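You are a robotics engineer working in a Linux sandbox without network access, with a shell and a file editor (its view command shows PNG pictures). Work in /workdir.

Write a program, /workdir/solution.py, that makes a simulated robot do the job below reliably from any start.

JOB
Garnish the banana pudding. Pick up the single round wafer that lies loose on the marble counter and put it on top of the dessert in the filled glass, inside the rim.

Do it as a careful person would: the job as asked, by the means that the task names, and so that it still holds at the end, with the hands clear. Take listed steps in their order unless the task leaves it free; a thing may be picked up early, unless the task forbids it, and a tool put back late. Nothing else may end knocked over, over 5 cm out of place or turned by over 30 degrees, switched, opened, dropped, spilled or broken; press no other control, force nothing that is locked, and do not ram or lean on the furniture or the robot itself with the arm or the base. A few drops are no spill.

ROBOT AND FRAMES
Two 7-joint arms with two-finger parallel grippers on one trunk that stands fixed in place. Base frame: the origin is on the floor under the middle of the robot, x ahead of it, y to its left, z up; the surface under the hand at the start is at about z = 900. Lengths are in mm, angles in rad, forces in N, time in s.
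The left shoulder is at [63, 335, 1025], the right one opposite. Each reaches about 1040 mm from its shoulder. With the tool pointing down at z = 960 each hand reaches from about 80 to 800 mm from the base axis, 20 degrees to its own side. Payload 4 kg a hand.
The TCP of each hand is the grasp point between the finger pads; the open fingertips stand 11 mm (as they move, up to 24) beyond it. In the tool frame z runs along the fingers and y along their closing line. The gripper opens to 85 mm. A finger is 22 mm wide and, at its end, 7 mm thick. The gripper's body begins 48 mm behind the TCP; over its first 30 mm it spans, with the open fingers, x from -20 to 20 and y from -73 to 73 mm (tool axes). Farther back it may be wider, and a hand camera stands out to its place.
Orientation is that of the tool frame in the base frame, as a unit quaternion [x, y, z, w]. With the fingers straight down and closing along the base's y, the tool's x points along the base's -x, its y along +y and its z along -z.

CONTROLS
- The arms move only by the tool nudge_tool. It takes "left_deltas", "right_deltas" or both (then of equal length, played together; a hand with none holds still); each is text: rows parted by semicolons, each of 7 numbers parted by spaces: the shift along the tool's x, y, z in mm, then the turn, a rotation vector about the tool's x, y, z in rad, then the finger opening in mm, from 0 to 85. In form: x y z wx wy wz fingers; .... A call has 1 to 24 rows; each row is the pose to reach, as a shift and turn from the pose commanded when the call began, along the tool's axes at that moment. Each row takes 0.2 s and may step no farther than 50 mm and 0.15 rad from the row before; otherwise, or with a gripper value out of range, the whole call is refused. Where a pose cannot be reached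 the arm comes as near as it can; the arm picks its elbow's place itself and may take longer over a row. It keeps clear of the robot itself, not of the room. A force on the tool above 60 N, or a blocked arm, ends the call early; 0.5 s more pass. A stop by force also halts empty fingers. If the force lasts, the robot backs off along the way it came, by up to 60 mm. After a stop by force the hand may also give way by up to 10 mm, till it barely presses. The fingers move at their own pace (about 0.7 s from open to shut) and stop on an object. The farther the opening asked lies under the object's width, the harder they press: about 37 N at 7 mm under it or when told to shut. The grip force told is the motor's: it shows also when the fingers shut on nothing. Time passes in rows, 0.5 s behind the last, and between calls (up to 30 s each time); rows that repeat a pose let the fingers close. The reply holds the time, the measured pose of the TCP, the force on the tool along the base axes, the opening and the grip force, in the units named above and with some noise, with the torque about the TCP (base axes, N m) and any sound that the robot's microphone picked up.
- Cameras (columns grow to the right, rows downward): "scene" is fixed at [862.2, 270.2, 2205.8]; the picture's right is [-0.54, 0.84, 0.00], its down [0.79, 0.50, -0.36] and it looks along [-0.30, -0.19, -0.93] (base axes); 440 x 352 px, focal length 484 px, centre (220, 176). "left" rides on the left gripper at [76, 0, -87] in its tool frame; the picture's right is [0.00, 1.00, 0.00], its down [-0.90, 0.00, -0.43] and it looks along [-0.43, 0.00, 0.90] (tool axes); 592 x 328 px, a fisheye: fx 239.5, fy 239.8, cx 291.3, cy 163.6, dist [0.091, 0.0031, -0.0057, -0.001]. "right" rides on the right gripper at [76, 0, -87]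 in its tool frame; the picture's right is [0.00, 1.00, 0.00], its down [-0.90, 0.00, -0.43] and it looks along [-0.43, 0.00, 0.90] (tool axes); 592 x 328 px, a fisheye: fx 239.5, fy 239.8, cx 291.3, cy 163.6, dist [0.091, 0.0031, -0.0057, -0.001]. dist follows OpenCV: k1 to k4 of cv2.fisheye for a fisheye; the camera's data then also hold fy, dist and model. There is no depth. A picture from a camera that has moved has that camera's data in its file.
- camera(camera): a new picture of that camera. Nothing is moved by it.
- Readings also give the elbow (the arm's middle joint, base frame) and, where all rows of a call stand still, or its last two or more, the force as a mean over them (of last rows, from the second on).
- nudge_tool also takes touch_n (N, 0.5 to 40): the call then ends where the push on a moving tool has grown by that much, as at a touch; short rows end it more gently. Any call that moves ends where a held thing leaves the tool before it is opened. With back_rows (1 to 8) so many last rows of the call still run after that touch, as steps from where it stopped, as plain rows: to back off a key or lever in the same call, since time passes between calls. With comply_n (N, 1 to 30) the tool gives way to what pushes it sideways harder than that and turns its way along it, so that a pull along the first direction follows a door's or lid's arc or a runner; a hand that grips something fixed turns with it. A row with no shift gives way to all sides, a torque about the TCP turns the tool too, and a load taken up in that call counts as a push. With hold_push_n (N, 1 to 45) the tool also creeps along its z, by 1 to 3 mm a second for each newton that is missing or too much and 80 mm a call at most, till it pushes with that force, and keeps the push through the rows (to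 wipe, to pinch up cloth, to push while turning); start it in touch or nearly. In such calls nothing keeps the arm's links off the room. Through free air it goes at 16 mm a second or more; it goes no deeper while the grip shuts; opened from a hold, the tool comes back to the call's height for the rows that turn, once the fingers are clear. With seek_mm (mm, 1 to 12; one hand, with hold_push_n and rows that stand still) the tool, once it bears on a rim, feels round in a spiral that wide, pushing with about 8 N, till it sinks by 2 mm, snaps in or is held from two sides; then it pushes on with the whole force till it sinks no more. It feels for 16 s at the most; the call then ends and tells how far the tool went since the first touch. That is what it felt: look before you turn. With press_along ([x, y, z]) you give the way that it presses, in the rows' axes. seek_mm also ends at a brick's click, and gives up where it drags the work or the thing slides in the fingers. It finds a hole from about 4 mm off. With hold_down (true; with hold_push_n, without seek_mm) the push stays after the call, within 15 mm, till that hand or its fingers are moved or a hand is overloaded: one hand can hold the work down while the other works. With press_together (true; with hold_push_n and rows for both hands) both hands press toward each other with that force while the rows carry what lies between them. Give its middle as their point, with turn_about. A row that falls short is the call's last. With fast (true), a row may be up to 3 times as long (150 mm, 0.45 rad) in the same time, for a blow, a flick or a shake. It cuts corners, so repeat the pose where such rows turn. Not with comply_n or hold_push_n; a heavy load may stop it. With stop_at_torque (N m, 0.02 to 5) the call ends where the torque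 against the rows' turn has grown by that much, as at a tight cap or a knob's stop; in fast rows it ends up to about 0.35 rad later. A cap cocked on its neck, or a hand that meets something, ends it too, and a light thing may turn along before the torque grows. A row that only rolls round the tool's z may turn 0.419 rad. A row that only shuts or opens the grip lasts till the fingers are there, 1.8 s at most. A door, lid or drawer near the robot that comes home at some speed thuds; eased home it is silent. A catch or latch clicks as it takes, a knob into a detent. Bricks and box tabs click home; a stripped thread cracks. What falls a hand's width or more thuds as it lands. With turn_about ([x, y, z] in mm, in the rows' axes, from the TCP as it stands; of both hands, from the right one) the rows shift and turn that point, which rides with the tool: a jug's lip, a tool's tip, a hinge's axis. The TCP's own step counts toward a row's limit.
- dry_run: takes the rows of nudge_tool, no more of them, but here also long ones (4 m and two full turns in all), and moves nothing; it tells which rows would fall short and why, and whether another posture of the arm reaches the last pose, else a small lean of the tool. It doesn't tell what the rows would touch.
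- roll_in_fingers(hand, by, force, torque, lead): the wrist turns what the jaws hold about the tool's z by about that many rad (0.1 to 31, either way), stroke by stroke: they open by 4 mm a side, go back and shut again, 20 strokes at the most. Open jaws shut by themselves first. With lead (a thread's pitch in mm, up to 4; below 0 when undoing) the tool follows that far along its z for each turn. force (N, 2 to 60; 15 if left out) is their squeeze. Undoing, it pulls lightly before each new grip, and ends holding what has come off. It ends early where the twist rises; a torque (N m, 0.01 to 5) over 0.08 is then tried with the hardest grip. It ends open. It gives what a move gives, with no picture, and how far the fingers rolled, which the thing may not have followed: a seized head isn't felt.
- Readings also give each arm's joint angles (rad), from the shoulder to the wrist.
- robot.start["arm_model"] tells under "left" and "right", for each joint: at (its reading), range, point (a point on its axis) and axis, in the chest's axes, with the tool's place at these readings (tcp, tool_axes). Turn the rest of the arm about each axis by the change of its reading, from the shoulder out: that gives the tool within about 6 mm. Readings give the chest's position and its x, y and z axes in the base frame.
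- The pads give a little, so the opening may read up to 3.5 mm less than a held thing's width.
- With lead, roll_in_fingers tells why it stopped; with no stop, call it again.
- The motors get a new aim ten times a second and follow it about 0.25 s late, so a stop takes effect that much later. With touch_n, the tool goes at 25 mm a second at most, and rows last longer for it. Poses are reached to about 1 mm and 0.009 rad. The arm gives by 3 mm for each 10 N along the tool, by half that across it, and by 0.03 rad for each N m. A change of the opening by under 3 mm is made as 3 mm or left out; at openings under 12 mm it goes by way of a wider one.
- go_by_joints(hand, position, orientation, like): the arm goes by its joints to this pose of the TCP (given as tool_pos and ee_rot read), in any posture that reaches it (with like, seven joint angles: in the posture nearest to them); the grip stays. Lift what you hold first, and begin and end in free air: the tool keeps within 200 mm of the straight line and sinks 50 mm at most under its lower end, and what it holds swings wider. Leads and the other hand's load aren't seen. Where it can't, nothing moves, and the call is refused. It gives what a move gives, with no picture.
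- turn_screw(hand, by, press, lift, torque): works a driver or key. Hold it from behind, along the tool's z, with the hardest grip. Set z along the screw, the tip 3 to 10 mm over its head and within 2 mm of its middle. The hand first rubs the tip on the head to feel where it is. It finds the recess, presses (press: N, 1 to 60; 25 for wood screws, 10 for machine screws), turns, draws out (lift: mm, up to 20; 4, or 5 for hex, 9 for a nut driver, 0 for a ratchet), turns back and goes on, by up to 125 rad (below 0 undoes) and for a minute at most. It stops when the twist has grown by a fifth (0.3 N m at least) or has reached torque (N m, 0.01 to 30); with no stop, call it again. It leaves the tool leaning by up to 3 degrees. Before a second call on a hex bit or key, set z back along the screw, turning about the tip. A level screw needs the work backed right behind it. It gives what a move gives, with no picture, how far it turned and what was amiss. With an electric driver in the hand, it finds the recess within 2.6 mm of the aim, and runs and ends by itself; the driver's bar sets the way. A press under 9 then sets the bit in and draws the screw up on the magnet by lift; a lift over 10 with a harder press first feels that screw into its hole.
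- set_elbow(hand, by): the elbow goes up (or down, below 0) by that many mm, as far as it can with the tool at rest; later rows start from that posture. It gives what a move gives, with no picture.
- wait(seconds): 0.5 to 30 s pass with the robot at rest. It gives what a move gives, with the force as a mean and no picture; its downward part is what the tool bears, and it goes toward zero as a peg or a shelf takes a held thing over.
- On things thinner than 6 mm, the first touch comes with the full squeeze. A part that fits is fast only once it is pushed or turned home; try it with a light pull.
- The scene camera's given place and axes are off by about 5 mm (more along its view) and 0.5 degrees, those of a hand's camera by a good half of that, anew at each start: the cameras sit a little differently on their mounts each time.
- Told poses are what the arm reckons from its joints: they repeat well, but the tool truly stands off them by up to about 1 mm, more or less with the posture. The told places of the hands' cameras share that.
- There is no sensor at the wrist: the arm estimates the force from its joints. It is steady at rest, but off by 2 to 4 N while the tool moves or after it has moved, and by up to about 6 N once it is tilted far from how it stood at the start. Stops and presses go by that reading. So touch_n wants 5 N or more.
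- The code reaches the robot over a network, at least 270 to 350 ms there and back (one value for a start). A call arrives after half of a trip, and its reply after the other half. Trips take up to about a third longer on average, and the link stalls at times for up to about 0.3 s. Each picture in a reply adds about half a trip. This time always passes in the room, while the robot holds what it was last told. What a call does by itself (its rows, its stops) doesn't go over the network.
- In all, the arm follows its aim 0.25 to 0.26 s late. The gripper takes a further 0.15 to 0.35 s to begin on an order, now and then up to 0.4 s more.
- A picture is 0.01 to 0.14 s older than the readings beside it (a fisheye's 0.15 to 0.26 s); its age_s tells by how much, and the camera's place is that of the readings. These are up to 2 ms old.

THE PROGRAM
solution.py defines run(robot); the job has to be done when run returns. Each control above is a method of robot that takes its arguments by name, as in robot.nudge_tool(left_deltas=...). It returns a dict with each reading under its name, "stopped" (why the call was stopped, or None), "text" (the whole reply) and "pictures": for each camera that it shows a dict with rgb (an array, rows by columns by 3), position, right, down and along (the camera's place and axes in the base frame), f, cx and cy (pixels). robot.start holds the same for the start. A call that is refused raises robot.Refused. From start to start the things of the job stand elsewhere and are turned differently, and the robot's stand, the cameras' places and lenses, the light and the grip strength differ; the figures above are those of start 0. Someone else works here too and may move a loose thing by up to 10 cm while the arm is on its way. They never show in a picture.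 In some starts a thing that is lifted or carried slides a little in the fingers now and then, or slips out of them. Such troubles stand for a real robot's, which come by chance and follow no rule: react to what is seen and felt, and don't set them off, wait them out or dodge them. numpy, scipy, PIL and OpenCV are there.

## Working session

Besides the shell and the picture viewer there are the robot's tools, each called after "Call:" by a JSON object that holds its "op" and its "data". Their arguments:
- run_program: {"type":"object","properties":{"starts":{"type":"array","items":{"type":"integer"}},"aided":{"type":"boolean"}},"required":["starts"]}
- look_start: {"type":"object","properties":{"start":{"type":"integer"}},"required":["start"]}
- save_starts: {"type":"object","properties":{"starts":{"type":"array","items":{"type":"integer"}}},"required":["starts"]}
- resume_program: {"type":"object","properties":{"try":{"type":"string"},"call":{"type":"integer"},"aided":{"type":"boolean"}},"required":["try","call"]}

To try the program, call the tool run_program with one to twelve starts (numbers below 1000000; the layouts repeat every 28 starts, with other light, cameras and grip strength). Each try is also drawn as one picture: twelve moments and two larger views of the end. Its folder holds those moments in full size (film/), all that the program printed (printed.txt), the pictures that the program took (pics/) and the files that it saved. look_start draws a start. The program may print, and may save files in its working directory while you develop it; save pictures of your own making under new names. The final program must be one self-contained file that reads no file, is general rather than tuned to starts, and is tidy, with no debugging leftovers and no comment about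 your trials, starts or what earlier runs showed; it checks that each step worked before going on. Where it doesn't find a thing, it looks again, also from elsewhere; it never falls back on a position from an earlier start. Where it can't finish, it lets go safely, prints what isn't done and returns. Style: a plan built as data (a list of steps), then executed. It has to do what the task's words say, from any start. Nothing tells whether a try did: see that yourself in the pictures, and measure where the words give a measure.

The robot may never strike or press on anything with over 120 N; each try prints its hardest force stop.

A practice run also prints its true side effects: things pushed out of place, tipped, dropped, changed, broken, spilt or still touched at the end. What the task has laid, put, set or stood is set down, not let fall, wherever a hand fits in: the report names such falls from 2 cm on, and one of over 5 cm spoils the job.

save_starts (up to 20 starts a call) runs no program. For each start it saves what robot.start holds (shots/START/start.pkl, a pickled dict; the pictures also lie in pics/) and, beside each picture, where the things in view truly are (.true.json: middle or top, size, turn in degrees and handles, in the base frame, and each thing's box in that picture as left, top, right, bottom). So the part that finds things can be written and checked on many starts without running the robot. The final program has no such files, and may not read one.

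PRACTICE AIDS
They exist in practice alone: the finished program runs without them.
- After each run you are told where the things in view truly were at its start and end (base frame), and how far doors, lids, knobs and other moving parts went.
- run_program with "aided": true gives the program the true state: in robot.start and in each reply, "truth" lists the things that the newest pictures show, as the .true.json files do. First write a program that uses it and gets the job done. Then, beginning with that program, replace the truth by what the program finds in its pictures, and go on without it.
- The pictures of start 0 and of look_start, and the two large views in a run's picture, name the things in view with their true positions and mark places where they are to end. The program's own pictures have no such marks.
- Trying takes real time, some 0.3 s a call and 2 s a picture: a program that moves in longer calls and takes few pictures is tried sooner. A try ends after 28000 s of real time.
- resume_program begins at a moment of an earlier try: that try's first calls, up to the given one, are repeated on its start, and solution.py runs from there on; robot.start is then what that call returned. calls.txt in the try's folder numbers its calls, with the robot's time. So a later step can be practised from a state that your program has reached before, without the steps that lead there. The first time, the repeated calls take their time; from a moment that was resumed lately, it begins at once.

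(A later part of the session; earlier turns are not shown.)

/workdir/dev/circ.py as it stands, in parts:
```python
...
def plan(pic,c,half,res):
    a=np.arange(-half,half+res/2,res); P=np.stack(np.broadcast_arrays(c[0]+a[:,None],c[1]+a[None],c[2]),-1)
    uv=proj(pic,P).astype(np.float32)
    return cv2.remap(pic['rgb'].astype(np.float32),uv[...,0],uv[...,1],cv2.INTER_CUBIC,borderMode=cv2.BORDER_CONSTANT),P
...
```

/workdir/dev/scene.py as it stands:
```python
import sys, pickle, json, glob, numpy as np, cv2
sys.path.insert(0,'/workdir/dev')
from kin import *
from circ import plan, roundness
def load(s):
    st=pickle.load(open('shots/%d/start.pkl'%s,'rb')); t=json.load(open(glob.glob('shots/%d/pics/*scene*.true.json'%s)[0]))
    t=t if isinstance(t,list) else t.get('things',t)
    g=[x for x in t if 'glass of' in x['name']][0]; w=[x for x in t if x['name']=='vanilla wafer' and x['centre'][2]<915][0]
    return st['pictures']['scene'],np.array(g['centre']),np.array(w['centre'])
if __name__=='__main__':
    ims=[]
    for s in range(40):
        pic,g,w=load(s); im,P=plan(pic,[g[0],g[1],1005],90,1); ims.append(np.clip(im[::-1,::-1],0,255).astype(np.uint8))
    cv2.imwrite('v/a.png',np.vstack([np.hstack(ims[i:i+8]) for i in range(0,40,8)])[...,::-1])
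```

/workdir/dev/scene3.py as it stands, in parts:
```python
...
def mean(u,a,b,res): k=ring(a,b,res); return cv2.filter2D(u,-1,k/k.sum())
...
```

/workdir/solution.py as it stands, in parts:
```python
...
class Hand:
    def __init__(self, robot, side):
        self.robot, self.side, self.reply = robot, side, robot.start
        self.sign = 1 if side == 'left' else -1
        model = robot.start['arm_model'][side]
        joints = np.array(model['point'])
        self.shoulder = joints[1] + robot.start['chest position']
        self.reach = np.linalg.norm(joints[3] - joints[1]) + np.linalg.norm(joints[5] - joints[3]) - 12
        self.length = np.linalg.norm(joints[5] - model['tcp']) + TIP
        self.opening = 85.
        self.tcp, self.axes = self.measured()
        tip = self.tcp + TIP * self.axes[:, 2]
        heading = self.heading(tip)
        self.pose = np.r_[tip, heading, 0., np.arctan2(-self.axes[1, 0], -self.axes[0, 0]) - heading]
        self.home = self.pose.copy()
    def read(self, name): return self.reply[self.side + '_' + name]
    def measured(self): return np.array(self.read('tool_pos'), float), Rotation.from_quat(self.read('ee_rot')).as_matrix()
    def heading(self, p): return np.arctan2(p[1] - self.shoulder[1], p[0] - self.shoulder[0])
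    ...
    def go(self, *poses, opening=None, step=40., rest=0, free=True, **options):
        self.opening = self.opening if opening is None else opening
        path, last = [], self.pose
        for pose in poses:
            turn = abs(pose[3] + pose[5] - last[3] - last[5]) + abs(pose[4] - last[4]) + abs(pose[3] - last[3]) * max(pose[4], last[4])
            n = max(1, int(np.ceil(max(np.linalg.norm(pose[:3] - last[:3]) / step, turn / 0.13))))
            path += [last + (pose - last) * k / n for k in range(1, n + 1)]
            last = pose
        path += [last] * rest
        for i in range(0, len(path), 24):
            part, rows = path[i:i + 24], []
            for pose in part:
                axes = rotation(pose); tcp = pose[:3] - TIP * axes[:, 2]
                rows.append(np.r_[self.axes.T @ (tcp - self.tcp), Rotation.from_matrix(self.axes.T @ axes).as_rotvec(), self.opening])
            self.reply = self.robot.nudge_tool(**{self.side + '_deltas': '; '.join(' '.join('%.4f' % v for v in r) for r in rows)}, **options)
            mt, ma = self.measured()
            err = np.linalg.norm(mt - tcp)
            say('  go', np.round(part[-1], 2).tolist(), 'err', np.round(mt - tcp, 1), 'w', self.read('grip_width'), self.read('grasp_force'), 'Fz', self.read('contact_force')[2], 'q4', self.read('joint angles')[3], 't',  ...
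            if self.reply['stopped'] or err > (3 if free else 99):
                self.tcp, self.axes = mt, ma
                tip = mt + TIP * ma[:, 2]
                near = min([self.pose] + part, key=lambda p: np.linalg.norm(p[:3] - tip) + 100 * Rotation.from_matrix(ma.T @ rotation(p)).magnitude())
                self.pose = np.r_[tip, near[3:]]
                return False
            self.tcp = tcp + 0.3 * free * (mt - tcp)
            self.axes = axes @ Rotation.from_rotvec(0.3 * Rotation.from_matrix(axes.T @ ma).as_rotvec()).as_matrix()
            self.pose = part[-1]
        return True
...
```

```bash
cd /workdir; cat > dev/main.py <<'EOF'
"""Garnish the banana pudding: put the loose wafer on the dessert in the filled glass.

Lengths are in mm, angles in rad. A hand's pose is [x, y, z, heading, lean, roll]: the point
between its fingertips, the way it leans, how far it leans from upright, and its roll about the
fingers (pi puts the camera on the side away from the robot).
"""
from collections import Counter, namedtuple
from itertools import product

import cv2
import numpy as np
from scipy.ndimage import gaussian_filter1d
from scipy.optimize import least_squares
from scipy.signal import fftconvolve
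from scipy.spatial.transform import Rotation

UP = np.array([0.0, 0.0, 1.0])
COUNTER = 900.0
WAFER_HEIGHTS = (COUNTER + 1, COUNTER + 30)     # from lying on the counter to lying on the board
WAFER_RADIUS = 14.2
WAFER_HALF_LENGTH = 14.5
RIM_RADIUS = 28.3
RIM_HEIGHT = COUNTER + 140                      # where the search for the rim begins
TRAVEL_HEIGHT = RIM_HEIGHT + 35
EDGE_ZONE = 450.0                               # nearer than this, the counter may end beside the wafer

TIP = 24.0                                      # fingertips beyond the TCP, at the wafer's width
WIDE, AROUND, LOOSE, GRIP, LET_GO = 85.0, 40.0, 31.5, 25.0, 30.5    # finger openings
# The hand as boxes: least x, greatest x, half width, and from where to where behind the fingertips.
HAND_BOXES = [(-11, 11, 36, 0, 20), (-20, 20, 60, 20, 72), (-22, 22, 73, 72, 102),
              (-45, 45, 45, 102, 220), (0, 100, 30, 92, 140)]
HAND_POINTS = np.array([point for x0, x1, y, z0, z1 in HAND_BOXES for point in product(
    np.linspace(x0, x1, 5), np.linspace(-y, y, 7), np.linspace(-z0, -z1, 5))])
# The pads ride up the wafer's dome except where its edge is steep: degrees from its long axis, and cost.
STEEP_SIDES = {30: 0.0, 160: 0.5, 110: 0.6, 70: 0.6}

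Wafer = namedtuple('Wafer', 'centre half_length long_axis')
Step = namedtuple('Step', 'name action back_to tries')


# ---------------------------------------------------------------- pictures

def level(angle):
    """Horizontal unit vectors at these azimuths."""
    return np.stack([np.cos(angle), np.sin(angle), np.zeros_like(angle)], -1)


def apart(a, b):
    """Horizontal distance."""
    return np.linalg.norm(a[..., :2] - b[..., :2], axis=-1)


def corrected(picture, error):
    """The picture with its camera shifted and turned by the error of its mount."""
    axes = np.array([picture['right'], picture['down'], picture['along']])
    right, down, along = Rotation.from_rotvec(error[3:]).as_matrix() @ axes
    return dict(picture, position=picture['position'] + error[:3] @ axes, right=right, down=down, along=along)


def project(picture, points):
    offset = points - picture['position']
    x, y, z = (offset @ picture[axis] for axis in ('right', 'down', 'along'))
    if picture.get('model') == 'fisheye':
        r = np.maximum(np.hypot(x, y), 1e-9)
        angle = np.arctan2(r, z)
        scale = angle * np.polyval([*picture['dist'][::-1], 1.0], angle ** 2) / r
    else:
        scale = 1 / z
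    return np.stack([picture['cx'] + picture['f'] * x * scale,
                     picture['cy'] + picture.get('fy', picture['f']) * y * scale], -1)


def colours(picture, points):
    """What the picture shows at a grid of points; black outside it."""
    pixels = project(picture, points).astype(np.float32)
    return np.maximum(cv2.remap(picture['rgb'].astype(np.float32), pixels, None, cv2.INTER_CUBIC), 0)


def top_view(picture, centre, half, step):
    """The picture laid onto the level square round the centre, and the square's points."""
    ticks = np.arange(-half, half + step / 2, step)
    points = centre + np.stack(np.broadcast_arrays(ticks[:, None], ticks, 0.0), -1)
    return colours(picture, points), points


def orange(image):
    """About 0 on marble, pudding and banana, 0.3 on wood and 0.5 on a wafer, in light or shade."""
    red, green, blue = np.moveaxis(np.log(image + 15), -1, 0)
    return np.minimum(red - green, green - blue)


def ring(inner, outer, step):
    ticks = np.arange(-int(outer / step), int(outer / step) + 1) * step
    radius = np.hypot(ticks[:, None], ticks)
    return ((radius >= inner) & (radius <= outer)).astype(np.uint8)


def ring_mean(values, inner, outer, step):
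    kernel = ring(inner, outer, step)
    return cv2.filter2D(values, -1, kernel / kernel.sum())


def roundness(image, radius, width, step):
    """How well the edges round each point follow a circle of that radius, up to 1."""
    logs = np.log(cv2.GaussianBlur(image, (0, 0), max(0.5 / step, 0.75)) + 20)
    gx, gy = np.gradient(logs, step, axis=(0, 1))
    edges = ((gx + 1j * gy) ** 2).sum(2) / ((gx ** 2 + gy ** 2).sum(2) + 0.02 ** 2)
    count = int((radius + 3 * width) / step)
    ticks = np.arange(-count, count + 1) * step
    spokes = ticks[:, None] + 1j * ticks
    weight = np.exp(-0.5 * ((abs(spokes) - radius) / width) ** 2)
    return fftconvolve(edges, weight / weight.sum() * np.exp(-2j * np.angle(spokes)), 'same').real


def peaks(score, points, floor, most=1):
    """The best places that score above the floor, well apart from each other."""
    found = []
    while len(found) < most and score.max() > floor:
        found.append(points[np.unravel_index(score.argmax(), score.shape)])
        score = np.where(apart(points, found[-1]) < 60, -np.inf, score)
    return found


def glasses_in_scene(scene):
    """Round things with wafers set in something pale, the likeliest first."""
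    image, points = top_view(scene, np.array([750.0, 0.0, RIM_HEIGHT - 35]), 350, 2)
    wafers = cv2.morphologyEx(orange(image), cv2.MORPH_TOPHAT, ring(0, 20, 2))
    belly = cv2.dilate(roundness(image, 40, 6, 2), ring(0, 8, 2))
    found = peaks(ring_mean(wafers, 0, 28, 2) * belly, points, 0.03, most=3)
    return [np.r_[place[:2], RIM_HEIGHT] for place in found]


def wafers_in_scene(scene, earlier):
    """Orange spots on something pale, then orange spots that the earlier picture lacks."""
    centre = np.array([600.0, 0.0, np.mean(WAFER_HEIGHTS)])
    image, points = top_view(scene, centre, 400, 2)
    hue = orange(image)
    middle = ring_mean(hue, 0, 9, 2)
    spot = middle - cv2.dilate(cv2.GaussianBlur(hue, (0, 0), 1.5), ring(22, 30, 2))
    change = np.log(image + 15) - np.log(top_view(earlier, centre, 400, 2)[0] + 15)
    change = abs(cv2.GaussianBlur(change, (0, 0), 1.5)).mean(2)
    new = (ring_mean(change, 0, 14, 2) - ring_mean(change, 24, 34, 2)) * (middle > 0.25)
    return peaks(spot, points, 0.2, most=2) + peaks(new, points, 0.04, most=3)


def trace_wafer(picture, centre):
    """Fit the wafer's outline in the level plane through a point near its middle."""
    angles = np.linspace(0, 2 * np.pi, 120, endpoint=False)
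    radii = np.arange(10, 18.5, 0.1)
    waves = np.stack([np.ones_like(angles)] + [f(n * angles) for n in (1, 2, 3) for f in (np.cos, np.sin)], 1)
    for _ in range(3):
        rays = colours(picture, centre + level(angles)[:, None] * radii[:, None])
        contrast = rays @ (rays[:, -25:].mean((0, 1)) - rays[:, :25].mean((0, 1)))
        slope = gaussian_filter1d(contrast, 4, axis=1, order=1, mode='nearest')
        edge = radii[gaussian_filter1d(slope, 1, axis=0, mode='wrap').argmax(1)]
        fit = least_squares(lambda c: waves @ c - edge, np.r_[WAFER_RADIUS, np.zeros(6)],
                            loss='cauchy', f_scale=0.25).x
        centre = centre + [fit[1], fit[2], 0]
    return Wafer(centre, fit[0] + np.hypot(fit[3], fit[4]), np.arctan2(fit[4], fit[3]) / 2)


def wafer_in(picture, near, within, floor):
    """The orange disc of a wafer's size that lies near a place, or None."""
    image, points = top_view(picture, near, within + 20, 0.7)
    score = roundness(image, WAFER_RADIUS, 1.0, 0.7)
    score *= (ring_mean(orange(image), 0, 10, 0.7) > 0.25) & (apart(points, near) < within)
    found = peaks(score, points, floor)
    return trace_wafer(picture, found[0]) if found else None


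def place_by_size(picture, wafer):
    """Where along its line of sight the wafer lies, judged from how large it looks."""
    sight = wafer.centre - picture['position']
    height = np.clip(picture['position'][2] + sight[2] * WAFER_HALF_LENGTH / wafer.half_length, *WAFER_HEIGHTS)
    return picture['position'] + sight * (height - picture['position'][2]) / sight[2]


def rim_in(pictures, near, within, rises=(0,)):
    """The middle of the rim that all the pictures show near a place, or None."""
    step = 0.5 if within < 30 else 1.0
    scores, grids = [], []
    for rise in rises:
        views = [top_view(picture, near + rise * UP, within + 35, step) for picture in pictures]
        grids.append(views[0][1])
        score = np.mean([roundness(image, RIM_RADIUS, 1.0, step) for image, _ in views], 0)
        scores.append(score * (apart(grids[-1], near) < within))
    found = peaks(np.array(scores), np.array(grids), 0.6)
    return found[0] if found else None


def room_for_fingers(picture, centre, direction):
    """The share of the ground under both fingers that looks like the ground right round the wafer."""
    ground = np.median(orange(colours(picture, centre + level(np.arange(0, 6.3, 0.1))[:, None] * [[17], [19]])))
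    along = np.r_[-38:-17, 18:39][:, None, None] * level(direction)
    across = np.arange(-14, 15)[:, None] * level(direction + np.pi / 2)
    return np.mean(abs(orange(colours(picture, centre + along + across)) - ground) < 0.17)


def new_wafer_area(before, after, rim):
    """How many square mm of the dessert's top have changed and now look like a wafer."""
    old, points = top_view(before, rim - 28 * UP, 35, 1)
    new = top_view(after, rim - 28 * UP, 35, 1)[0]
    change = cv2.GaussianBlur(np.log(new + 15) - np.log(old + 15), (0, 0), 1.5)
    change = abs(change - np.median(change, (0, 1))).max(2)
    return np.sum((change > 0.25) & (orange(new) > 0.25) & (apart(points, rim) < 35))


# ---------------------------------------------------------------- a hand

def axes_of(pose):
    return Rotation.from_euler('ZYZ', [pose[3], -pose[4], pose[5]]).as_matrix() @ np.diag([-1.0, 1.0, -1.0])


def shifted(pose, shift):
    return np.r_[pose[:3] + shift, pose[3:]]


def lifted(pose, height):
    """The pose, raised to that height if it lies under it."""
    return shifted(pose, max(height - pose[2], 0) * UP)


class Hand:
    def __init__(self, robot, side):
        self.robot, self.side, self.reply = robot, side, robot.start
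        self.sign = 1 if side == 'left' else -1
        model = robot.start['arm_model'][side]
        shoulder, elbow, wrist = np.array(model['point'])[[1, 3, 5]]
        self.shoulder = shoulder + robot.start['chest position']
        self.reach = np.linalg.norm(elbow - shoulder) + np.linalg.norm(wrist - elbow) - 12
        self.length = np.linalg.norm(wrist - model['tcp']) + TIP
        self.tcp, self.axes = self.measured()       # as commanded
        tip = self.tcp + TIP * self.axes[:, 2]
        heading = self.heading(tip)
        self.pose = np.r_[tip, heading, 0.0, np.arctan2(-self.axes[1, 0], -self.axes[0, 0]) - heading]
        self.lens = self.axes.T @ (robot.start['pictures'][side]['position'] - tip)
        self.mount_error = np.zeros(6)
        self.opening = WIDE

    def read(self, name):
        return self.reply[f'{self.side}_{name}']

    def measured(self):
        return np.array(self.read('tool_pos'), float), Rotation.from_quat(self.read('ee_rot')).as_matrix()

    def holds_wafer(self):
        return self.opening == GRIP and self.read('grasp_force') > 2.5 and self.read('grip_width') > GRIP + 1

    def look(self):
        return corrected(self.robot.camera(camera=self.side)['pictures'][self.side], self.mount_error)

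    def heading(self, point):
        return np.arctan2(point[1] - self.shoulder[1], point[0] - self.shoulder[0])

    def pose_at(self, point, lean=0.0, turn=0.0, roll=np.pi):
        """A pose at the point, leaning more where the arm is too short; out of reach, its lean is infinite."""
        heading = self.heading(point) + turn
        leans = np.arange(lean, 1.3, 0.01)[:, None]
        wrists = point - self.length * (np.sin(leans) * level(heading) - np.cos(leans) * UP)
        leans = leans[np.linalg.norm(wrists - self.shoulder, axis=1) <= self.reach]
        return np.r_[point, heading, leans.min(initial=np.inf), self.sign * roll]

    def pose_viewing(self, point, height, roll=np.pi):
        """A pose with the fingertips at that height and the camera straight over the point."""
        tip = np.r_[point[:2], height]
        pose = self.pose_at(tip, roll=roll)
        for _ in range(3):
            if np.isfinite(pose[4]):
                pose = self.pose_at(tip - axes_of(pose) @ self.lens * [1, 1, 0], roll=roll)
        return pose

    def move(self, *poses, opening=None, step=40.0, rest=0, pressing=False, **options):
        """Go through the poses in straight lines; False where the robot stopped the move."""
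        self.opening = opening or self.opening
        path = [self.pose]
        for pose in poses:
            start, change = path[-1], pose - path[-1]
            turn = abs(change[3] + change[5]) + abs(change[4]) + abs(change[3]) * max(start[4], pose[4])
            count = int(np.ceil(max(np.linalg.norm(change[:3]) / step, turn / 0.13, 1)))
            path += [start + change * k / count for k in range(1, count + 1)]
        path = path[1:] + path[-1:] * rest
        return all(self.play(path[i:i + 24], pressing, options) for i in range(0, len(path), 24))

    def play(self, path, pressing, options):
        rows = []
        for pose in path:
            axes = axes_of(pose)
            tcp = pose[:3] - TIP * axes[:, 2]
            row = *(self.axes.T @ (tcp - self.tcp)), *Rotation.from_matrix(self.axes.T @ axes).as_rotvec(), self.opening
            rows.append(' '.join(f'{value:.4f}' for value in row))
        self.reply = self.robot.nudge_tool(**{f'{self.side}_deltas': '; '.join(rows)}, **options)
        real_tcp, real_axes = self.measured()
        if self.reply['stopped']:
            tip = real_tcp + TIP * real_axes[:, 2]
            nearest = min([self.pose] + path, key=lambda pose: np.linalg.norm(pose[:3] - tip)
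                          + 100 * Rotation.from_matrix(real_axes.T @ axes_of(pose)).magnitude())
            self.tcp, self.axes, self.pose = real_tcp, real_axes, np.r_[tip, nearest[3:]]
            return False
        gain = 0.0 if pressing else 0.4             # in free air the readings keep the reckoning from drifting
        twist = Rotation.from_matrix(axes.T @ real_axes).as_rotvec()
        self.tcp = tcp + gain * (real_tcp - tcp)
        self.axes = axes @ Rotation.from_rotvec(gain * twist).as_matrix()
        self.pose = path[-1]
        return True

    def travel(self, pose, **options):
        """Go to the pose over the top of the glass: up, across and down."""
        return self.move(lifted(self.pose, TRAVEL_HEIGHT), lifted(pose, TRAVEL_HEIGHT), pose, **options)

    def park(self):
        return self.travel(self.pose_at(np.array([300.0, self.sign * 400.0, 1200.0]), roll=1.5))


# ---------------------------------------------------------------- the job

class Job:
    """The steps of the plan. Each tells whether it worked."""

    def __init__(self, robot):
        self.robot = robot
        self.hands = [Hand(robot, side) for side in ('left', 'right')]
        self.hand = None
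        self.scene = None           # the scene before anything was touched
        self.glasses = []           # places where the filled glass may stand
        self.rim = None             # middle of its rim
        self.dessert = None         # picture into the glass without the garnish
        self.wafer = None           # where the wafer was last seen
        self.grasp = None           # pose in which to take it
        self.failed_turns = []      # headings in which the fingers got no hold of it
        self.picked_at = None       # pose in which it left the ground
        self.seat = np.zeros(3)     # where it sits between the fingertips, in tool axes

    def scene_picture(self):
        return self.robot.camera(camera='scene')['pictures']['scene']

    def clears_glass(self, pose):
        if not np.isfinite(pose[4]):
            return False
        points = pose[:3] + HAND_POINTS @ axes_of(pose).T
        depth = self.rim[2] - points[:, 2]
        return not np.any((depth > -8) & (apart(points, self.rim) < np.interp(depth, [0, 60], [35, 49])))

    def over_rim(self, back, side, up, lean=0.6):
        ahead = self.hand.heading(self.rim)
        return self.hand.pose_at(self.rim - back * level(ahead) + side * level(ahead + np.pi / 2) + up * UP, lean)

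    def look_round(self):
        """Clear the scene camera's view, find the glass, and choose the arm that has to lean least."""
        if not all([hand.park() for hand in self.hands]):
            return False
        self.scene = self.scene_picture()
        self.glasses = glasses_in_scene(self.scene)
        if not self.glasses:
            return False
        self.rim = self.glasses[0]
        self.wafer = next(iter(wafers_in_scene(self.scene, self.scene)), None)

        def strain(hand):
            at_wafer = 0 if self.wafer is None else hand.pose_at(self.wafer + 45 * UP)[4]
            return hand.pose_at(self.rim)[4] + 5 * at_wafer

        self.hand = min(self.hands, key=strain)
        return True

    def places_to_search(self):
        """Where the wafer may be, how far round that to search, and how clearly it has to show there."""
        if self.wafer is not None:
            yield self.wafer, 110, 0.7
        self.hand.park()
        for place in wafers_in_scene(self.scene_picture(), self.scene):
            yield place, 40, 0.4
        for back, side in product((100, 260, 420), (0, 170, -170)):
            yield np.r_[self.rim[:2] + [-back, side], np.mean(WAFER_HEIGHTS)], 125, 0.6

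    def find_wafer(self):
        for place, within, floor in self.places_to_search():
            view = self.hand.pose_viewing(place, TRAVEL_HEIGHT)
            if place[0] > self.rim[0] + 60 or not np.isfinite(view[4]):
                continue
            if not self.hand.travel(view, opening=WIDE, rest=1):
                return False
            picture = self.hand.look()
            wafer = wafer_in(picture, np.r_[place[:2], np.mean(WAFER_HEIGHTS)], within, floor)
            if wafer is not None and apart(wafer.centre, self.rim) > 40:
                self.wafer = place_by_size(picture, wafer)
                return True
        return False

    def calibrate_camera(self):
        """Find the error of the hand camera's mount from several views of the resting wafer."""
        hand, place = self.hand, np.r_[self.wafer[:2], WAFER_HEIGHTS[0]]
        hand.mount_error = np.zeros(6)
        views = [hand.pose_at(place + 90 * UP), hand.pose_viewing(place, COUNTER + 35, np.pi + 1.2),
                 hand.pose_at(place + 35 * UP), hand.pose_viewing(place, COUNTER + 35, np.pi - 1.2),
                 hand.pose_at(place + 45 * UP, lean=0.7)]
        sightings = []
        for view in filter(self.clears_glass, views):
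            if not hand.move(view, rest=2):
                return False
            picture = hand.look()
            wafer = wafer_in(picture, place, 25, 0.55)
            if wafer is None:
                return False
            sightings.append((picture, project(picture, wafer.centre)))

        def misfit(x):
            pixels = [project(corrected(picture, x[:6]), x[6:]) - pixel for picture, pixel in sightings]
            return np.r_[np.ravel(pixels) / 0.3, x[:3] / 4, x[3:6] / 0.005]

        fit = least_squares(misfit, np.r_[np.zeros(6), place], loss='soft_l1', x_scale='jac')
        if len(sightings) < 4 or abs(fit.fun).max() > 8:
            return False
        hand.mount_error, self.wafer = fit.x[:6], fit.x[6:]
        return True

    def measure_glass(self):
        """Find the rim from high up, then measure it from three nearer views."""
        hand = self.hand
        for self.rim in [self.rim] + self.glasses:
            view = self.over_rim(70, 0, 110)
            if not np.isfinite(view[4]) or not hand.travel(view, rest=1):
                continue
            rim = rim_in([hand.look()], self.rim, 125, rises=(-6, 0, 6))
            if rim is None:
                continue
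            self.rim, pictures = rim, []
            for side in (55, -55, 0):
                if not hand.move(self.over_rim(60, side, 50), rest=2):
                    return False
                pictures.append(hand.look())
            rim = rim_in(pictures, self.rim, 10, rises=np.arange(-12, 13))
            if rim is not None:
                self.rim, self.dessert = rim, pictures[-1]
                return True
        self.rim = self.glasses[0]
        return False

    def grasps(self, picture, wafer):
        """The poses that put both fingertips down beside the wafer, each with its cost."""
        hand = self.hand
        for degrees in range(0, 180, 10):
            closing = wafer.long_axis + np.radians(degrees)
            turn = (closing - hand.heading(self.wafer)) % np.pi - np.pi / 2
            cost = STEEP_SIDES.get(degrees, 1.5) + 6 * (1 - room_for_fingers(picture, wafer.centre, closing))
            cost += 2 * sum(abs(np.sin(turn - failed)) < 0.25 for failed in self.failed_turns)
            near_side = [] if abs(turn) < 0.2 else [0.0 if hand.sign * turn > 0 else 2 * np.pi]
            for roll, lean in product([np.pi] + near_side, (0.0, 0.15, 0.3, 0.45)):
                lean = hand.pose_at(self.wafer + 30 * UP, lean, turn, roll)[4]
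                if lean < 0.55:
                    # A leaning pad reaches the ground only at its corner, so that corner goes beside the wafer.
                    past = np.clip(11 - 0.75 / max(lean, 0.01), 0, 8) * level(hand.heading(self.wafer) + turn)
                    pose = np.r_[self.wafer + past, hand.heading(self.wafer) + turn, lean, hand.sign * roll]
                    if all(self.clears_glass(shifted(pose, rise * UP)) for rise in (-5, 25, 55)):
                        yield cost + 3 * lean + 0.2 * (roll != np.pi), pose

    def aim(self):
        """Look straight down on the wafer and choose how to take it."""
        hand = self.hand
        views = [hand.pose_viewing(self.wafer, max(self.wafer[2] + rise, COUNTER + 30)) for rise in (25, 55, 95, 150)]
        view = next(filter(self.clears_glass, views), None)
        if view is None or not hand.travel(view, opening=WIDE, rest=2):
            return False
        picture = hand.look()
        wafer = wafer_in(picture, self.wafer, 15, 0.4)
        if wafer is None:
            return False
        self.wafer = place_by_size(picture, wafer)
        self.grasp = min(self.grasps(picture, wafer), key=lambda option: option[0], default=(0, None))[1]
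        return self.grasp is not None

    def surround_wafer(self):
        """Check from close by that the wafer still lies there, then lower the fingers till they touch down."""
        hand = self.hand
        above = lifted(shifted(self.grasp, 25 * UP), COUNTER + 37)
        way = hand.travel if apart(self.wafer, self.rim) < 250 else hand.move
        if not way(above, opening=AROUND, rest=1) or wafer_in(hand.look(), self.wafer, 7, 0.3) is None:
            return False
        hand.move(shifted(above, -48 * UP), step=2.0, pressing=True, touch_n=6)
        return bool(hand.reply['stopped'])

    def pick_up(self):
        """Centre the wafer between the pads, grip it lightly with the fingertips on the ground, and lift it."""
        hand, ground = self.hand, self.hand.pose
        hand.move(shifted(ground, 2.8 * UP), opening=LOOSE, rest=2)
        if ground[0] < EDGE_ZONE:
            inward = axes_of(ground)[:, 1] * np.sign(axes_of(ground)[0, 1])
            hand.move(shifted(ground, 2.8 * UP + 12 * inward), shifted(ground, 2.8 * UP + 10.5 * inward), step=4)
            ground = shifted(ground, 10.5 * inward)
        hand.move(shifted(ground, -2 * UP), rest=3, pressing=True)
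        height = hand.read('tool_pos')[2]
        hand.move(hand.pose, opening=GRIP, rest=3, pressing=True)
        rode_up = hand.read('tool_pos')[2] - height > 1.1
        if hand.holds_wafer() and not rode_up:
            hand.move(shifted(ground, 12 * UP), step=3)
            if hand.holds_wafer():
                self.picked_at, self.failed_turns = ground, []
                self.seat = axes_of(ground).T @ (self.wafer - self.grasp[:3])
                return True
        self.failed_turns.append(self.grasp[3] - hand.heading(self.wafer))
        hand.move(lifted(hand.pose, ground[2] + 2.8), opening=AROUND, rest=2)
        hand.move(shifted(hand.pose, 30 * UP), step=15)
        return False

    def still_holding(self):
        """Whether the wafer is in the fingers; if not, it is to be sought under the hand."""
        if not self.hand.holds_wafer():
            self.wafer = np.r_[self.hand.pose[:2], np.mean(WAFER_HEIGHTS)]
        return self.hand.holds_wafer()

    def carry(self):
        """Carry the wafer low over the bare counter, and raise it only in front of the glass."""
        hand = self.hand
        ready = hand.pose_at(self.rim + [-110, 0, 40], lean=0.6)
        if apart(hand.pose, self.rim) > 230:
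            low = hand.pose_at(np.r_[self.rim[:2] - [200, 0], COUNTER + 50], lean=0.3)
            via = [lifted(hand.pose + 0.1 * (low - hand.pose), COUNTER + 40), low]
        else:
            via = [lifted(hand.pose, ready[2] - 15)]
        hand.move(*via, ready, step=30, rest=1)
        return self.still_holding() and not hand.reply['stopped']

    def check_glass(self):
        """Make sure that the glass still stands where it was measured, or measure it anew."""
        rim = rim_in([self.hand.look()], self.rim, 10)
        if rim is not None and apart(rim, self.rim) < 3:
            return True
        self.glasses = glasses_in_scene(self.scene_picture()) or self.glasses
        return self.measure_glass() and self.still_holding()

    def put_on_dessert(self):
        """Lower the wafer into the mouth of the glass as far as the fingers fit, and let go."""
        hand = self.hand
        ahead = level(hand.heading(self.rim))
        lean = hand.pose_at(self.rim + 20 * UP + 8 * ahead)[4]
        mouth = hand.pose_at(self.rim + 6 * ahead + 3.5 * UP, lean)
        mouth = shifted(mouth, -0.6 * axes_of(mouth) @ self.seat * [1, 1, 0])
        if hand.move(shifted(mouth, 30 * UP), shifted(mouth, 14 * UP), step=25):
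            hand.move(mouth, step=3, rest=1, touch_n=6)
        if self.still_holding() and np.linalg.norm(hand.pose[:3] - mouth[:3]) > 8:
            hand.move(shifted(hand.pose, 40 * UP), step=10)
            return False
        hand.move(hand.pose, opening=LET_GO, rest=3)
        hand.move(shifted(hand.pose, 25 * UP), step=8)
        return True

    def inspect(self):
        """Check that a new wafer lies in the glass."""
        if not self.hand.travel(self.over_rim(60, 0, 50), opening=WIDE, rest=2):
            return False
        return new_wafer_area(self.dessert, self.hand.look(), self.rim) > 60

    def withdraw(self):
        """Put back a wafer that is still held, and take the hand away."""
        hand = self.hand
        if hand is not None:
            if hand.holds_wafer():
                hand.travel(shifted(self.picked_at, 15 * UP))
                hand.move(shifted(self.picked_at, 2.8 * UP), step=2, touch_n=6)
                hand.move(hand.pose, opening=AROUND, rest=2)
            hand.park()


# When a step fails, the work goes back to the step named beside it, so many times at most.
PLAN = [
    Step('look round', Job.look_round, 'look round', 3),
    Step('spot the wafer', Job.find_wafer, 'look round', 2),
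    Step('calibrate the hand camera', Job.calibrate_camera, 'spot the wafer', 4),
    Step('measure the glass', Job.measure_glass, 'look round', 3),
    Step('find the wafer', Job.find_wafer, 'find the wafer', 2),
    Step('aim at the wafer', Job.aim, 'find the wafer', 6),
    Step('surround the wafer', Job.surround_wafer, 'find the wafer', 6),
    Step('pick the wafer up', Job.pick_up, 'aim at the wafer', 12),
    Step('carry it to the glass', Job.carry, 'find the wafer', 6),
    Step('check the glass', Job.check_glass, 'find the wafer', 3),
    Step('put it on the dessert', Job.put_on_dessert, 'check the glass', 3),
    Step('see it on the dessert', Job.inspect, 'find the wafer', 4),
]


def execute(plan, job):
    """Work through the plan; gives the step that could not be done, or None."""
    names = [step.name for step in plan]
    failures, index = Counter(), 0
    while index < len(plan):
        step = plan[index]
        if step.action(job):
            index += 1
            continue
        failures[step.name] += 1
        if failures[step.name] >= step.tries:
            return step
        print(f'Could not {step.name}; going back to: {step.back_to}.')
        index = names.index(step.back_to)
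    return None


def run(robot):
    job = Job(robot)
    stuck = execute(PLAN, job)
    job.withdraw()
    if stuck is None:
        print('Done: the wafer lies on the dessert, inside the rim.')
    else:
        print(f'Not done: could not {stuck.name}, so the pudding is not known to be garnished.')
EOF
cat > dev/wrap.py <<'EOF'


# ======== dev wrapper
import pickle, time
_run = run
LOG, OUT, STATE = [], [], dict(step='', job=None, truth=None)
def _things(th):
    g = [np.array(t['centre']) for t in th if 'glass of' in t['name']]
    w = [t for t in th if t['name'] == 'vanilla wafer' and t['centre'][2] < 960]
    return (g[0] if g else None), (w[0] if w else None)
class Spy:
    def __init__(s, r): s.r = r; s.start = r.start; s.Refused = r.Refused; s.t = 0
    def camera(s, camera):
        r = s.r.camera(camera=camera); j = STATE['job']
        g, w = _things(r.get('truth', []))
        LOG.append(dict(step=STATE['step'], cam=camera, pic=r['pictures'][camera], g=g, w=w, truth=r.get('truth'), err=j.hand.mount_error.copy() if j.hand else None, rim=j.rim, wafer=j.wafer))
        OUT.append('  pic %d %s g %s w %s' % (len(LOG) - 1, camera, g, w and (w['centre'], w['yaw'], w['tilt'])))
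        if w is not None: STATE['w'] = w
        if g is not None:
            if 'g' in STATE and np.linalg.norm(g - STATE['g']) > 1.5: print('GLASS MOVED', STATE['step'], g - STATE['g'])
            STATE['g'] = g
        return r
    def nudge_tool(s, **k):
        r = s.r.nudge_tool(**k); h = 'left' if 'left_deltas' in k else 'right'; s.t = r['t']
        OUT.append('  go t%.1f %s w%.1f g%.1f Fz%.0f q4 %.2f q7 %.2f %s %s' % (r['t'], r[h + '_tool_pos'], r[h + '_grip_width'], r[h + '_grasp_force'], r[h + '_contact_force'][2], r[h + '_joint angles'][3], r[h + '_joint angles'][6], (r['stopped'] or '')[:80], [l for l in r['text'].split('\n') if 'heard' in l] or ''))
        return r
def _spied(step):
    def action(job):
        STATE['step'] = step.name; STATE['job'] = job; t = time.process_time()
        ok = step.action(job)
        f = lambda v: None if v is None else np.round(v, 1).tolist()
        OUT.append('%s %s cpu%.1f wafer %s rim %s pose %s' % (step.name, ok, time.process_time() - t, f(job.wafer), f(job.rim), job.hand and np.round(job.hand.pose, 2).tolist()))
        if step.name == 'aim at the wafer' and ok and 'w' in STATE:
            w = STATE['w']; gr = job.grasp
            OUT.append('AIM err %s rel %.0f tilt %d lean %.2f roll %.1f at %s' % (f(job.wafer - w['centre']), (w['yaw'] - np.degrees(gr[3] + gr[5])) % 180, w['tilt'], gr[4], gr[5], f(w['centre'] - STATE['g'] * [1, 1, 0])))
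        if step.name == 'measure the glass' and ok and 'g' in STATE: OUT.append('RIM err %s' % f(job.rim - STATE['g'] - [0, 0, 60]))
        if step.name == 'see it on the dessert':
            OUT.append('AREA %d' % new_wafer_area(job.dessert, corrected(LOG[-1]['pic'], job.hand.mount_error), job.rim))
            if LOG[-1]['truth']: OUT.append('END %s' % [(f(t['centre'] - STATE['g'] * [1, 1, 0]), t['tilt']) for t in LOG[-1]['truth'] if 'wafer' in t['name']][:1])
        return ok
    return step._replace(action=action)
def run(robot):
    global PLAN
    PLAN = [_spied(s) for s in PLAN]
    try: _run(Spy(robot))
    finally:
        pickle.dump(LOG, open('log.pkl', 'wb')); open('out.txt', 'w').write('\n'.join(OUT))
EOF
cat dev/main.py dev/wrap.py > solution.py
cat > t7.py <<'EOF'
import sys,time,pickle; sys.path.insert(0,'dev')
from main import *
from scene import load
bad=0
t=time.time()
for s in range(0,40):
    pic,g,w=load(s); G=glasses_in_scene(pic); W=wafers_in_scene(pic,pic)
    if apart(G[0],g)>30 or len(W)!=1 or apart(W[0],w)>25: print(s,[x-g for x in G],[x-w for x in W])
print(time.time()-t)
for s in [1,6,11,23,13,16]:
    L=pickle.load(open('runs/015_start%d/log.pkl'%s,'rb')); P={}
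    for tag,cam,r,last in L: P.setdefault(tag,r['pictures'][cam])
    g=np.array([t for t in L[0][2]['truth'] if 'glass of' in t['name']][0]['centre'])+[0,0,60]
    t=time.time(); a=rim_in([P['survey0']],g+[50,30,0],125,(-6,0,6)); b=rim_in([P['survey%d'%k] for k in(1,2,3)],a,10,np.arange(-12,13))
    print(s,a-g,b-g,round(time.time()-t,1),new_wafer_area(P['survey3'],P['after'],b),new_wafer_area(P['survey3'],P['survey3'],b), [x-g for x in wafers_in_scene(P['find'],P['start'])] if 'find' in P else '')
EOF
python t7.py
```

```text
3.0531153678894043
1 [ 0. -1.  6.] [ 0.5 -0.5  3. ] 0.7 539 0 
6 [ 0. -2. -6.] [ 0. -1. -6.] 0.6 405 0 
11 [3. 0. 6.] [3.5 0.5 0. ] 0.6 644 0 [array([-195. ,   67. , -124.5]), array([-193. ,   67. , -124.5])]
23 [5. 3. 0.] [ 5.5  3.5 -4. ] 0.6 465 0 [array([-215. ,   29. , -124.5]), array([-215. ,   31. , -124.5])]
13 [-1.  0.  6.] [ 1.  -0.5 -2. ] 0.6 594 0 [array([ -75. ,  -41. , -124.5])]
16 [2. 0. 6.] [ 3.5  0.  -1. ] 0.6 645 0 [array([-147. ,  -41. , -124.5])]
```

Call:
{"op": "run_program", "data": {"starts": [0,4,8,10,13,24], "aided": true}}

```text
start 0: the program ran to its end; ended at 89 s after 44 calls; force stops 0; side effects: none; picture: runs/016_start0/film.png
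truly, at the start (base frame, mm): vanilla wafer middle [432.0, 143.0, 904.0], turned -116.0 degrees; glass of banana pudding middle [765.0, 23.0, 980.0], turned -92.0 degrees; banana slice middle [685.0, -148.0, 937.0], turned 74.0 degrees; banana slice middle [697.0, -119.0, 934.0], turned -38.0 degrees; vanilla wafer middle [743.0, 9.0, 1007.0], turned -62.0 degrees
truly, at the end (base frame, mm): vanilla wafer middle [779.0, 12.0, 1016.0], turned -171.0 degrees; glass of banana pudding middle [765.0, 23.0, 980.0], turned -92.0 degrees; measuring jug middle [375.0, 690.0, 972.0], turned -80.0 degrees; kitchen scale tare button middle [498.0, 599.0, 919.0], slid to -0.0 (shut 0.0, open 2.0); stand mixer beater middle [670.0, -560.0, 1031.0], turned to 0.0 degrees (shut 0.0, open 180.0)
truly, parts that move: kitchen scale tare button slides from 0 (shut) to 2 (open) mm: -0 at the start, -0 to -0 on the way, -0 at the end; stand mixer beater turns from 0 (shut) to 180 (open) degrees: 0 at the start, 0 to 0 on the way, 0 at the end; top utensil unit drawer slides from 0 (shut) to 475 (open) mm: 0 at the start, 0 to 0 on the way, 0 at the end
Done: the wafer lies on the dessert, inside the rim.

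start 4: the program ran to its end; ended at 81 s after 43 calls; force stops 0; side effects: none; picture: runs/016_start4/film.png
truly, at the start (base frame, mm): vanilla wafer middle [528.0, -75.0, 904.0], turned 110.0 degrees; glass of banana pudding middle [815.0, -77.0, 980.0], turned -92.0 degrees
truly, at the end (base frame, mm): vanilla wafer middle [835.0, -78.0, 1017.0], turned 108.0 degrees; glass of banana pudding middle [815.0, -77.0, 980.0], turned -92.0 degrees; measuring jug middle [425.0, 590.0, 972.0], turned -80.0 degrees; kitchen scale tare button middle [548.0, 499.0, 919.0], slid to -0.0 (shut 0.0, open 2.0)
truly, parts that move: kitchen scale tare button slides from 0 (shut) to 2 (open) mm: -0 at the start, -0 to -0 on the way, -0 at the end
Done: the wafer lies on the dessert, inside the rim.

start 8: the program ran to its end; ended at 88 s after 44 calls; force stops 0; side effects: none; picture: runs/016_start8/film.png
truly, at the start (base frame, mm): vanilla wafer middle [390.0, 238.0, 904.0], turned -92.0 degrees; glass of banana pudding middle [765.0, -77.0, 980.0], turned -92.0 degrees
truly, at the end (base frame, mm): vanilla wafer middle [780.0, -79.0, 1016.0], turned -167.0 degrees; glass of banana pudding middle [765.0, -77.0, 980.0], turned -92.0 degrees; measuring jug middle [375.0, 590.0, 972.0], turned -80.0 degrees; kitchen scale tare button middle [498.0, 499.0, 919.0], slid to -0.0 (shut 0.0, open 2.0); kitchen scale middle [580.0, 560.0, 909.0], turned -86.0 degrees
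truly, parts that move: kitchen scale tare button slides from 0 (shut) to 2 (open) mm: -0 at the start, -0 to -0 on the way, -0 at the end; top utensil unit drawer slides from 0 (shut) to 475 (open) mm: 0 at the start, 0 to 0 on the way, 0 at the end; second utensil unit drawer slides from 0 (shut) to 475 (open) mm: 0 at the start, 0 to 0 on the way, 0 at the end
Done: the wafer lies on the dessert, inside the rim.

start 10: the program ran to its end; ended at 105 s after 55 calls; force stops 0; side effects: none; picture: runs/016_start10/film.png
truly, at the start (base frame, mm): vanilla wafer middle [528.0, -162.0, 904.0], turned 31.0 degrees; glass of banana pudding middle [815.0, -77.0, 980.0], turned -92.0 degrees
truly, at the end (base frame, mm): vanilla wafer middle [829.0, -68.0, 1018.0], turned 70.0 degrees; glass of banana pudding middle [815.0, -77.0, 980.0], turned -92.0 degrees; measuring jug middle [425.0, 590.0, 972.0], turned -80.0 degrees; kitchen scale tare button middle [548.0, 499.0, 919.0], slid to -0.0 (shut 0.0, open 2.0)
truly, parts that move: kitchen scale tare button slides from 0 (shut) to 2 (open) mm: -0 at the start, -0 to -0 on the way, -0 at the end
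Could not carry it to the glass; going back to: find the wafer.
Done: the wafer lies on the dessert, inside the rim.

start 13: the program ran to its end; ended at 84 s after 43 calls; force stops 0; side effects: none; picture: runs/016_start13/film.png
truly, at the start (base frame, mm): vanilla wafer middle [572.0, 105.0, 904.0], turned -177.0 degrees; glass of banana pudding middle [815.0, -27.0, 980.0], turned -92.0 degrees
truly, at the end (base frame, mm): vanilla wafer middle [807.0, -27.0, 1018.0], turned -91.0 degrees; glass of banana pudding middle [815.0, -27.0, 980.0], turned -92.0 degrees
truly, parts that move: kitchen scale tare button slides from 0 (shut) to 2 (open) mm: -0 at the start, -0 to -0 on the way, -0 at the end; top utensil unit drawer slides from 0 (shut) to 475 (open) mm: 0 at the start, 0 to 0 on the way, 0 at the end
Done: the wafer lies on the dessert, inside the rim.

start 24: the program ran to its end; ended at 89 s after 44 calls; force stops 0; side effects: none; picture: runs/016_start24/film.png
truly, at the start (base frame, mm): vanilla wafer middle [352.0, -135.0, 904.0], turned -92.0 degrees; glass of banana pudding middle [815.0, -77.0, 980.0], turned -92.0 degrees
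truly, at the end (base frame, mm): vanilla wafer middle [833.0, -68.0, 1016.0], turned -53.0 degrees; glass of banana pudding middle [815.0, -77.0, 980.0], turned -92.0 degrees; measuring jug middle [425.0, 590.0, 972.0], turned -80.0 degrees; kitchen scale tare button middle [548.0, 499.0, 919.0], slid to -0.0 (shut 0.0, open 2.0)
truly, parts that move: kitchen scale tare button slides from 0 (shut) to 2 (open) mm: -0 at the start, -0 to -0 on the way, -0 at the end; left dish cupboard door turns from 0 (shut) to 108 (open) degrees: 0 at the start, 0 to 0 on the way, 0 at the end
Done: the wafer lies on the dessert, inside the rim.
```

```bash
cd /workdir; cat > rep.sh <<'EOF'
for d in "$@"; do echo "== $d"; grep -E "^(AIM|RIM|AREA|END)|False|stopped|heard" runs/$d/out.txt | grep -v "changed by as much" | cut -c1-170; done
EOF
bash rep.sh 016_start{0,4,8,10,13,24}; sed -n '/^surround/,$p' runs/016_start10/out.txt | cut -c1-170 | head -40
```

```text
== 016_start0
RIM err [0.0, 1.5, 2.0]
AIM err [0.8, 0.9, -0.7] rel 40 tilt 0 lean 0.00 roll 3.1 at [-333.0, 120.0, 904.0]
AREA 501
END [([14.0, -11.0, 1016.0], 29)]
== 016_start4
RIM err [-0.5, 0.5, 1.0]
AIM err [-0.0, 0.6, -2.0] rel 40 tilt 0 lean 0.00 roll -3.1 at [-287.0, 2.0, 904.0]
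AREA 621
END [([20.0, -1.0, 1017.0], 92)]
== 016_start8
RIM err [-1.0, -1.5, 1.0]
AIM err [-0.1, -1.0, -2.7] rel 38 tilt 0 lean 0.00 roll -3.1 at [-375.0, 315.0, 904.0]
AREA 437
END [([15.0, -2.0, 1016.0], 101)]
== 016_start10
RIM err [0.0, 0.0, 1.0]
AIM err [1.0, -0.0, -2.2] rel 39 tilt 0 lean 0.00 roll -3.1 at [-287.0, -85.0, 904.0]
  go t64.3 [544.2, -145.2, 964.6] w24.4 g0.0 Fz0 q4 1.45 q7 -0.07 stopped in row 3 (right hand): the held thing left the tool; the commanded pose  
carry it to the glass False cpu0.0 wafer [545.5, -145.2, 915.5] rim [815.0, -77.0, 1041.0] pose [545.54, -145.23, 940.64, -0.02, 0.06, -3.14]
AIM err [0.8, 0.5, -2.0] rel 38 tilt 0 lean 0.00 roll -3.1 at [-282.0, -84.0, 904.0]
AREA 521
END [([14.0, 9.0, 1018.0], 54)]
== 016_start13
RIM err [-1.5, 0.0, 2.0]
AIM err [-1.1, -0.1, -1.8] rel 39 tilt 0 lean 0.00 roll 3.1 at [-243.0, 132.0, 904.0]
AREA 497
END [([-8.0, 0.0, 1018.0], 34)]
== 016_start24
RIM err [0.0, -1.5, 0.0]
AIM err [0.4, -0.2, -2.3] rel 39 tilt 0 lean 0.00 roll -3.1 at [-463.0, -58.0, 904.0]
AREA 442
END [([18.0, 9.0, 1016.0], 56)]
surround the wafer True cpu0.0 wafer [529.0, -162.0, 901.8] rim [815.0, -77.0, 1041.0] pose [528.8, -161.55, 898.9, -0.14, 0.0, -3.14]
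  go t57.4 [528.8, -161.8, 925.3] w31.2 g0.0 Fz-1 q4 1.53 q7 -0.10  
  go t59.0 [529.1, -161.2, 923.6] w31.2 g0.1 Fz5 q4 1.53 q7 -0.09  
  go t61.0 [529.4, -161.7, 924.0] w27.6 g8.2 Fz6 q4 1.53 q7 -0.09  
  go t62.9 [529.2, -162.0, 935.2] w27.6 g8.7 Fz-1 q4 1.52 q7 -0.10  
pick the wafer up True cpu0.0 wafer [529.0, -162.0, 901.8] rim [815.0, -77.0, 1041.0] pose [528.8, -161.55, 910.9, -0.14, 0.0, -3.14]
  go t64.3 [544.2, -145.2, 964.6] w24.4 g0.0 Fz0 q4 1.45 q7 -0.07 stopped in row 3 (right hand): the held thing left the tool; the commanded pose  
carry it to the glass False cpu0.0 wafer [545.5, -145.2, 915.5] rim [815.0, -77.0, 1041.0] pose [545.54, -145.23, 940.64, -0.02, 0.06, -3.14]
  go t67.1 [474.9, -172.3, 1099.1] w85.2 g0.0 Fz0 q4 1.33 q7 0.22  
  pic 14 right g [815. -77. 980.] w ([533.0, -161.0, 904.0], 37.0, 0)
find the wafer True cpu0.1 wafer [533.7, -160.1, 901.0] rim [815.0, -77.0, 1041.0] pose [475.01, -172.43, 1075.0, 0.37, 0.0, -3.14]
  go t70.1 [462.0, -186.1, 954.0] w85.2 g0.1 Fz-0 q4 1.73 q7 0.30  
  pic 15 right g [815. -77. 980.] w ([533.0, -161.0, 904.0], 37.0, 0)
aim at the wafer True cpu0.1 wafer [533.8, -160.5, 902.0] rim [815.0, -77.0, 1041.0] pose [462.68, -185.93, 930.0, 0.35, 0.0, -3.14]
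AIM err [0.8, 0.5, -2.0] rel 38 tilt 0 lean 0.00 roll -3.1 at [-282.0, -84.0, 904.0]
  go t72.3 [534.2, -160.6, 960.9] w40.4 g0.0 Fz1 q4 1.44 q7 -0.03  
  pic 16 right g [815. -77. 980.] w ([533.0, -161.0, 904.0], 37.0, 0)
  go t78.1 [534.1, -160.4, 922.7] w40.4 g0.1 Fz3 q4 1.51 q7 0.01 stopped in row 22 (right hand): the force on the tool changed by as much as was  
surround the wafer True cpu0.0 wafer [533.8, -160.5, 902.0] rim [815.0, -77.0, 1041.0] pose [534.0, -160.35, 898.7, -0.02, 0.0, -3.14]
  go t79.5 [534.2, -160.7, 925.0] w31.2 g0.0 Fz1 q4 1.51 q7 -0.01  
  go t81.2 [534.3, -160.8, 923.7] w31.2 g0.1 Fz6 q4 1.52 q7 0.01  
  go t83.3 [534.2, -161.1, 924.0] w27.6 g8.1 Fz6 q4 1.51 q7 0.01  
  go t85.1 [533.8, -159.9, 934.9] w27.6 g7.5 Fz-0 q4 1.50 q7 -0.01  
pick the wafer up True cpu0.0 wafer [533.8, -160.5, 902.0] rim [815.0, -77.0, 1041.0] pose [534.0, -160.35, 910.7, -0.02, 0.0, -3.14]
  go t89.1 [691.8, -82.9, 1101.3] w27.6 g7.9 Fz-0 q4 1.25 q7 0.30  
carry it to the glass True cpu0.0 wafer [533.8, -160.5, 902.0] rim [815.0, -77.0, 1041.0] pose [705.0, -77.0, 1081.0, 0.38, 0.6, -3.14]
  pic 17 right g [815. -77. 980.] w None
check the glass True cpu0.0 wafer [533.8, -160.5, 902.0] rim [815.0, -77.0, 1041.0] pose [705.0, -77.0, 1081.0, 0.38, 0.6, -3.14]
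  go t92.0 [809.7, -78.5, 1080.1] w27.6 g7.7 Fz0 q4 0.39 q7 0.11  
  go t94.0 [809.7, -78.7, 1066.4] w27.6 g7.9 Fz2 q4 0.47 q7 0.14  
  go t95.7 [809.8, -78.7, 1066.0] w30.8 g0.0 Fz2 q4 0.47 q7 0.15  
  go t97.3 [809.8, -79.8, 1090.6] w30.8 g0.1 Fz0 q4 0.28 q7 0.08  
put it on the dessert True cpu0.1 wafer [533.8, -160.5, 902.0] rim [815.0, -77.0, 1041.0] pose [820.68, -75.08, 1069.5, 0.33, 0.49, -3.14]
  go t99.9 [745.6, -101.0, 1111.1] w84.8 g0.0 Fz1 q4 1.02 q7 0.29  
  pic 18 right g [815. -77. 980.] w None
see it on the dessert True cpu0.0 wafer [533.8, -160.5, 902.0] rim [815.0, -77.0, 1041.0] pose [758.16, -96.21, 1091.0, 0.33, 0.6, -3.14]
AREA 521
END [([14.0, 9.0, 1018.0], 54)]
  go t104.8 [300.0, -399.9, 1223.4] w84.8 g0.1 Fz0 q4 1.42 q7 1.40  
```

```bash
cd /workdir; sed -i 's/mouth = hand.pose_at(self.rim + 6 \* ahead + 3.5 \* UP, lean)/mouth = hand.pose_at(self.rim + 4.5 * UP, lean)/' dev/main.py; grep -n "mouth = " dev/main.py; cat dev/main.py dev/wrap.py > solution.py
```

```text
535:        mouth = hand.pose_at(self.rim + 4.5 * UP, lean)
536:        mouth = shifted(mouth, -0.6 * axes_of(mouth) @ self.seat * [1, 1, 0])
```

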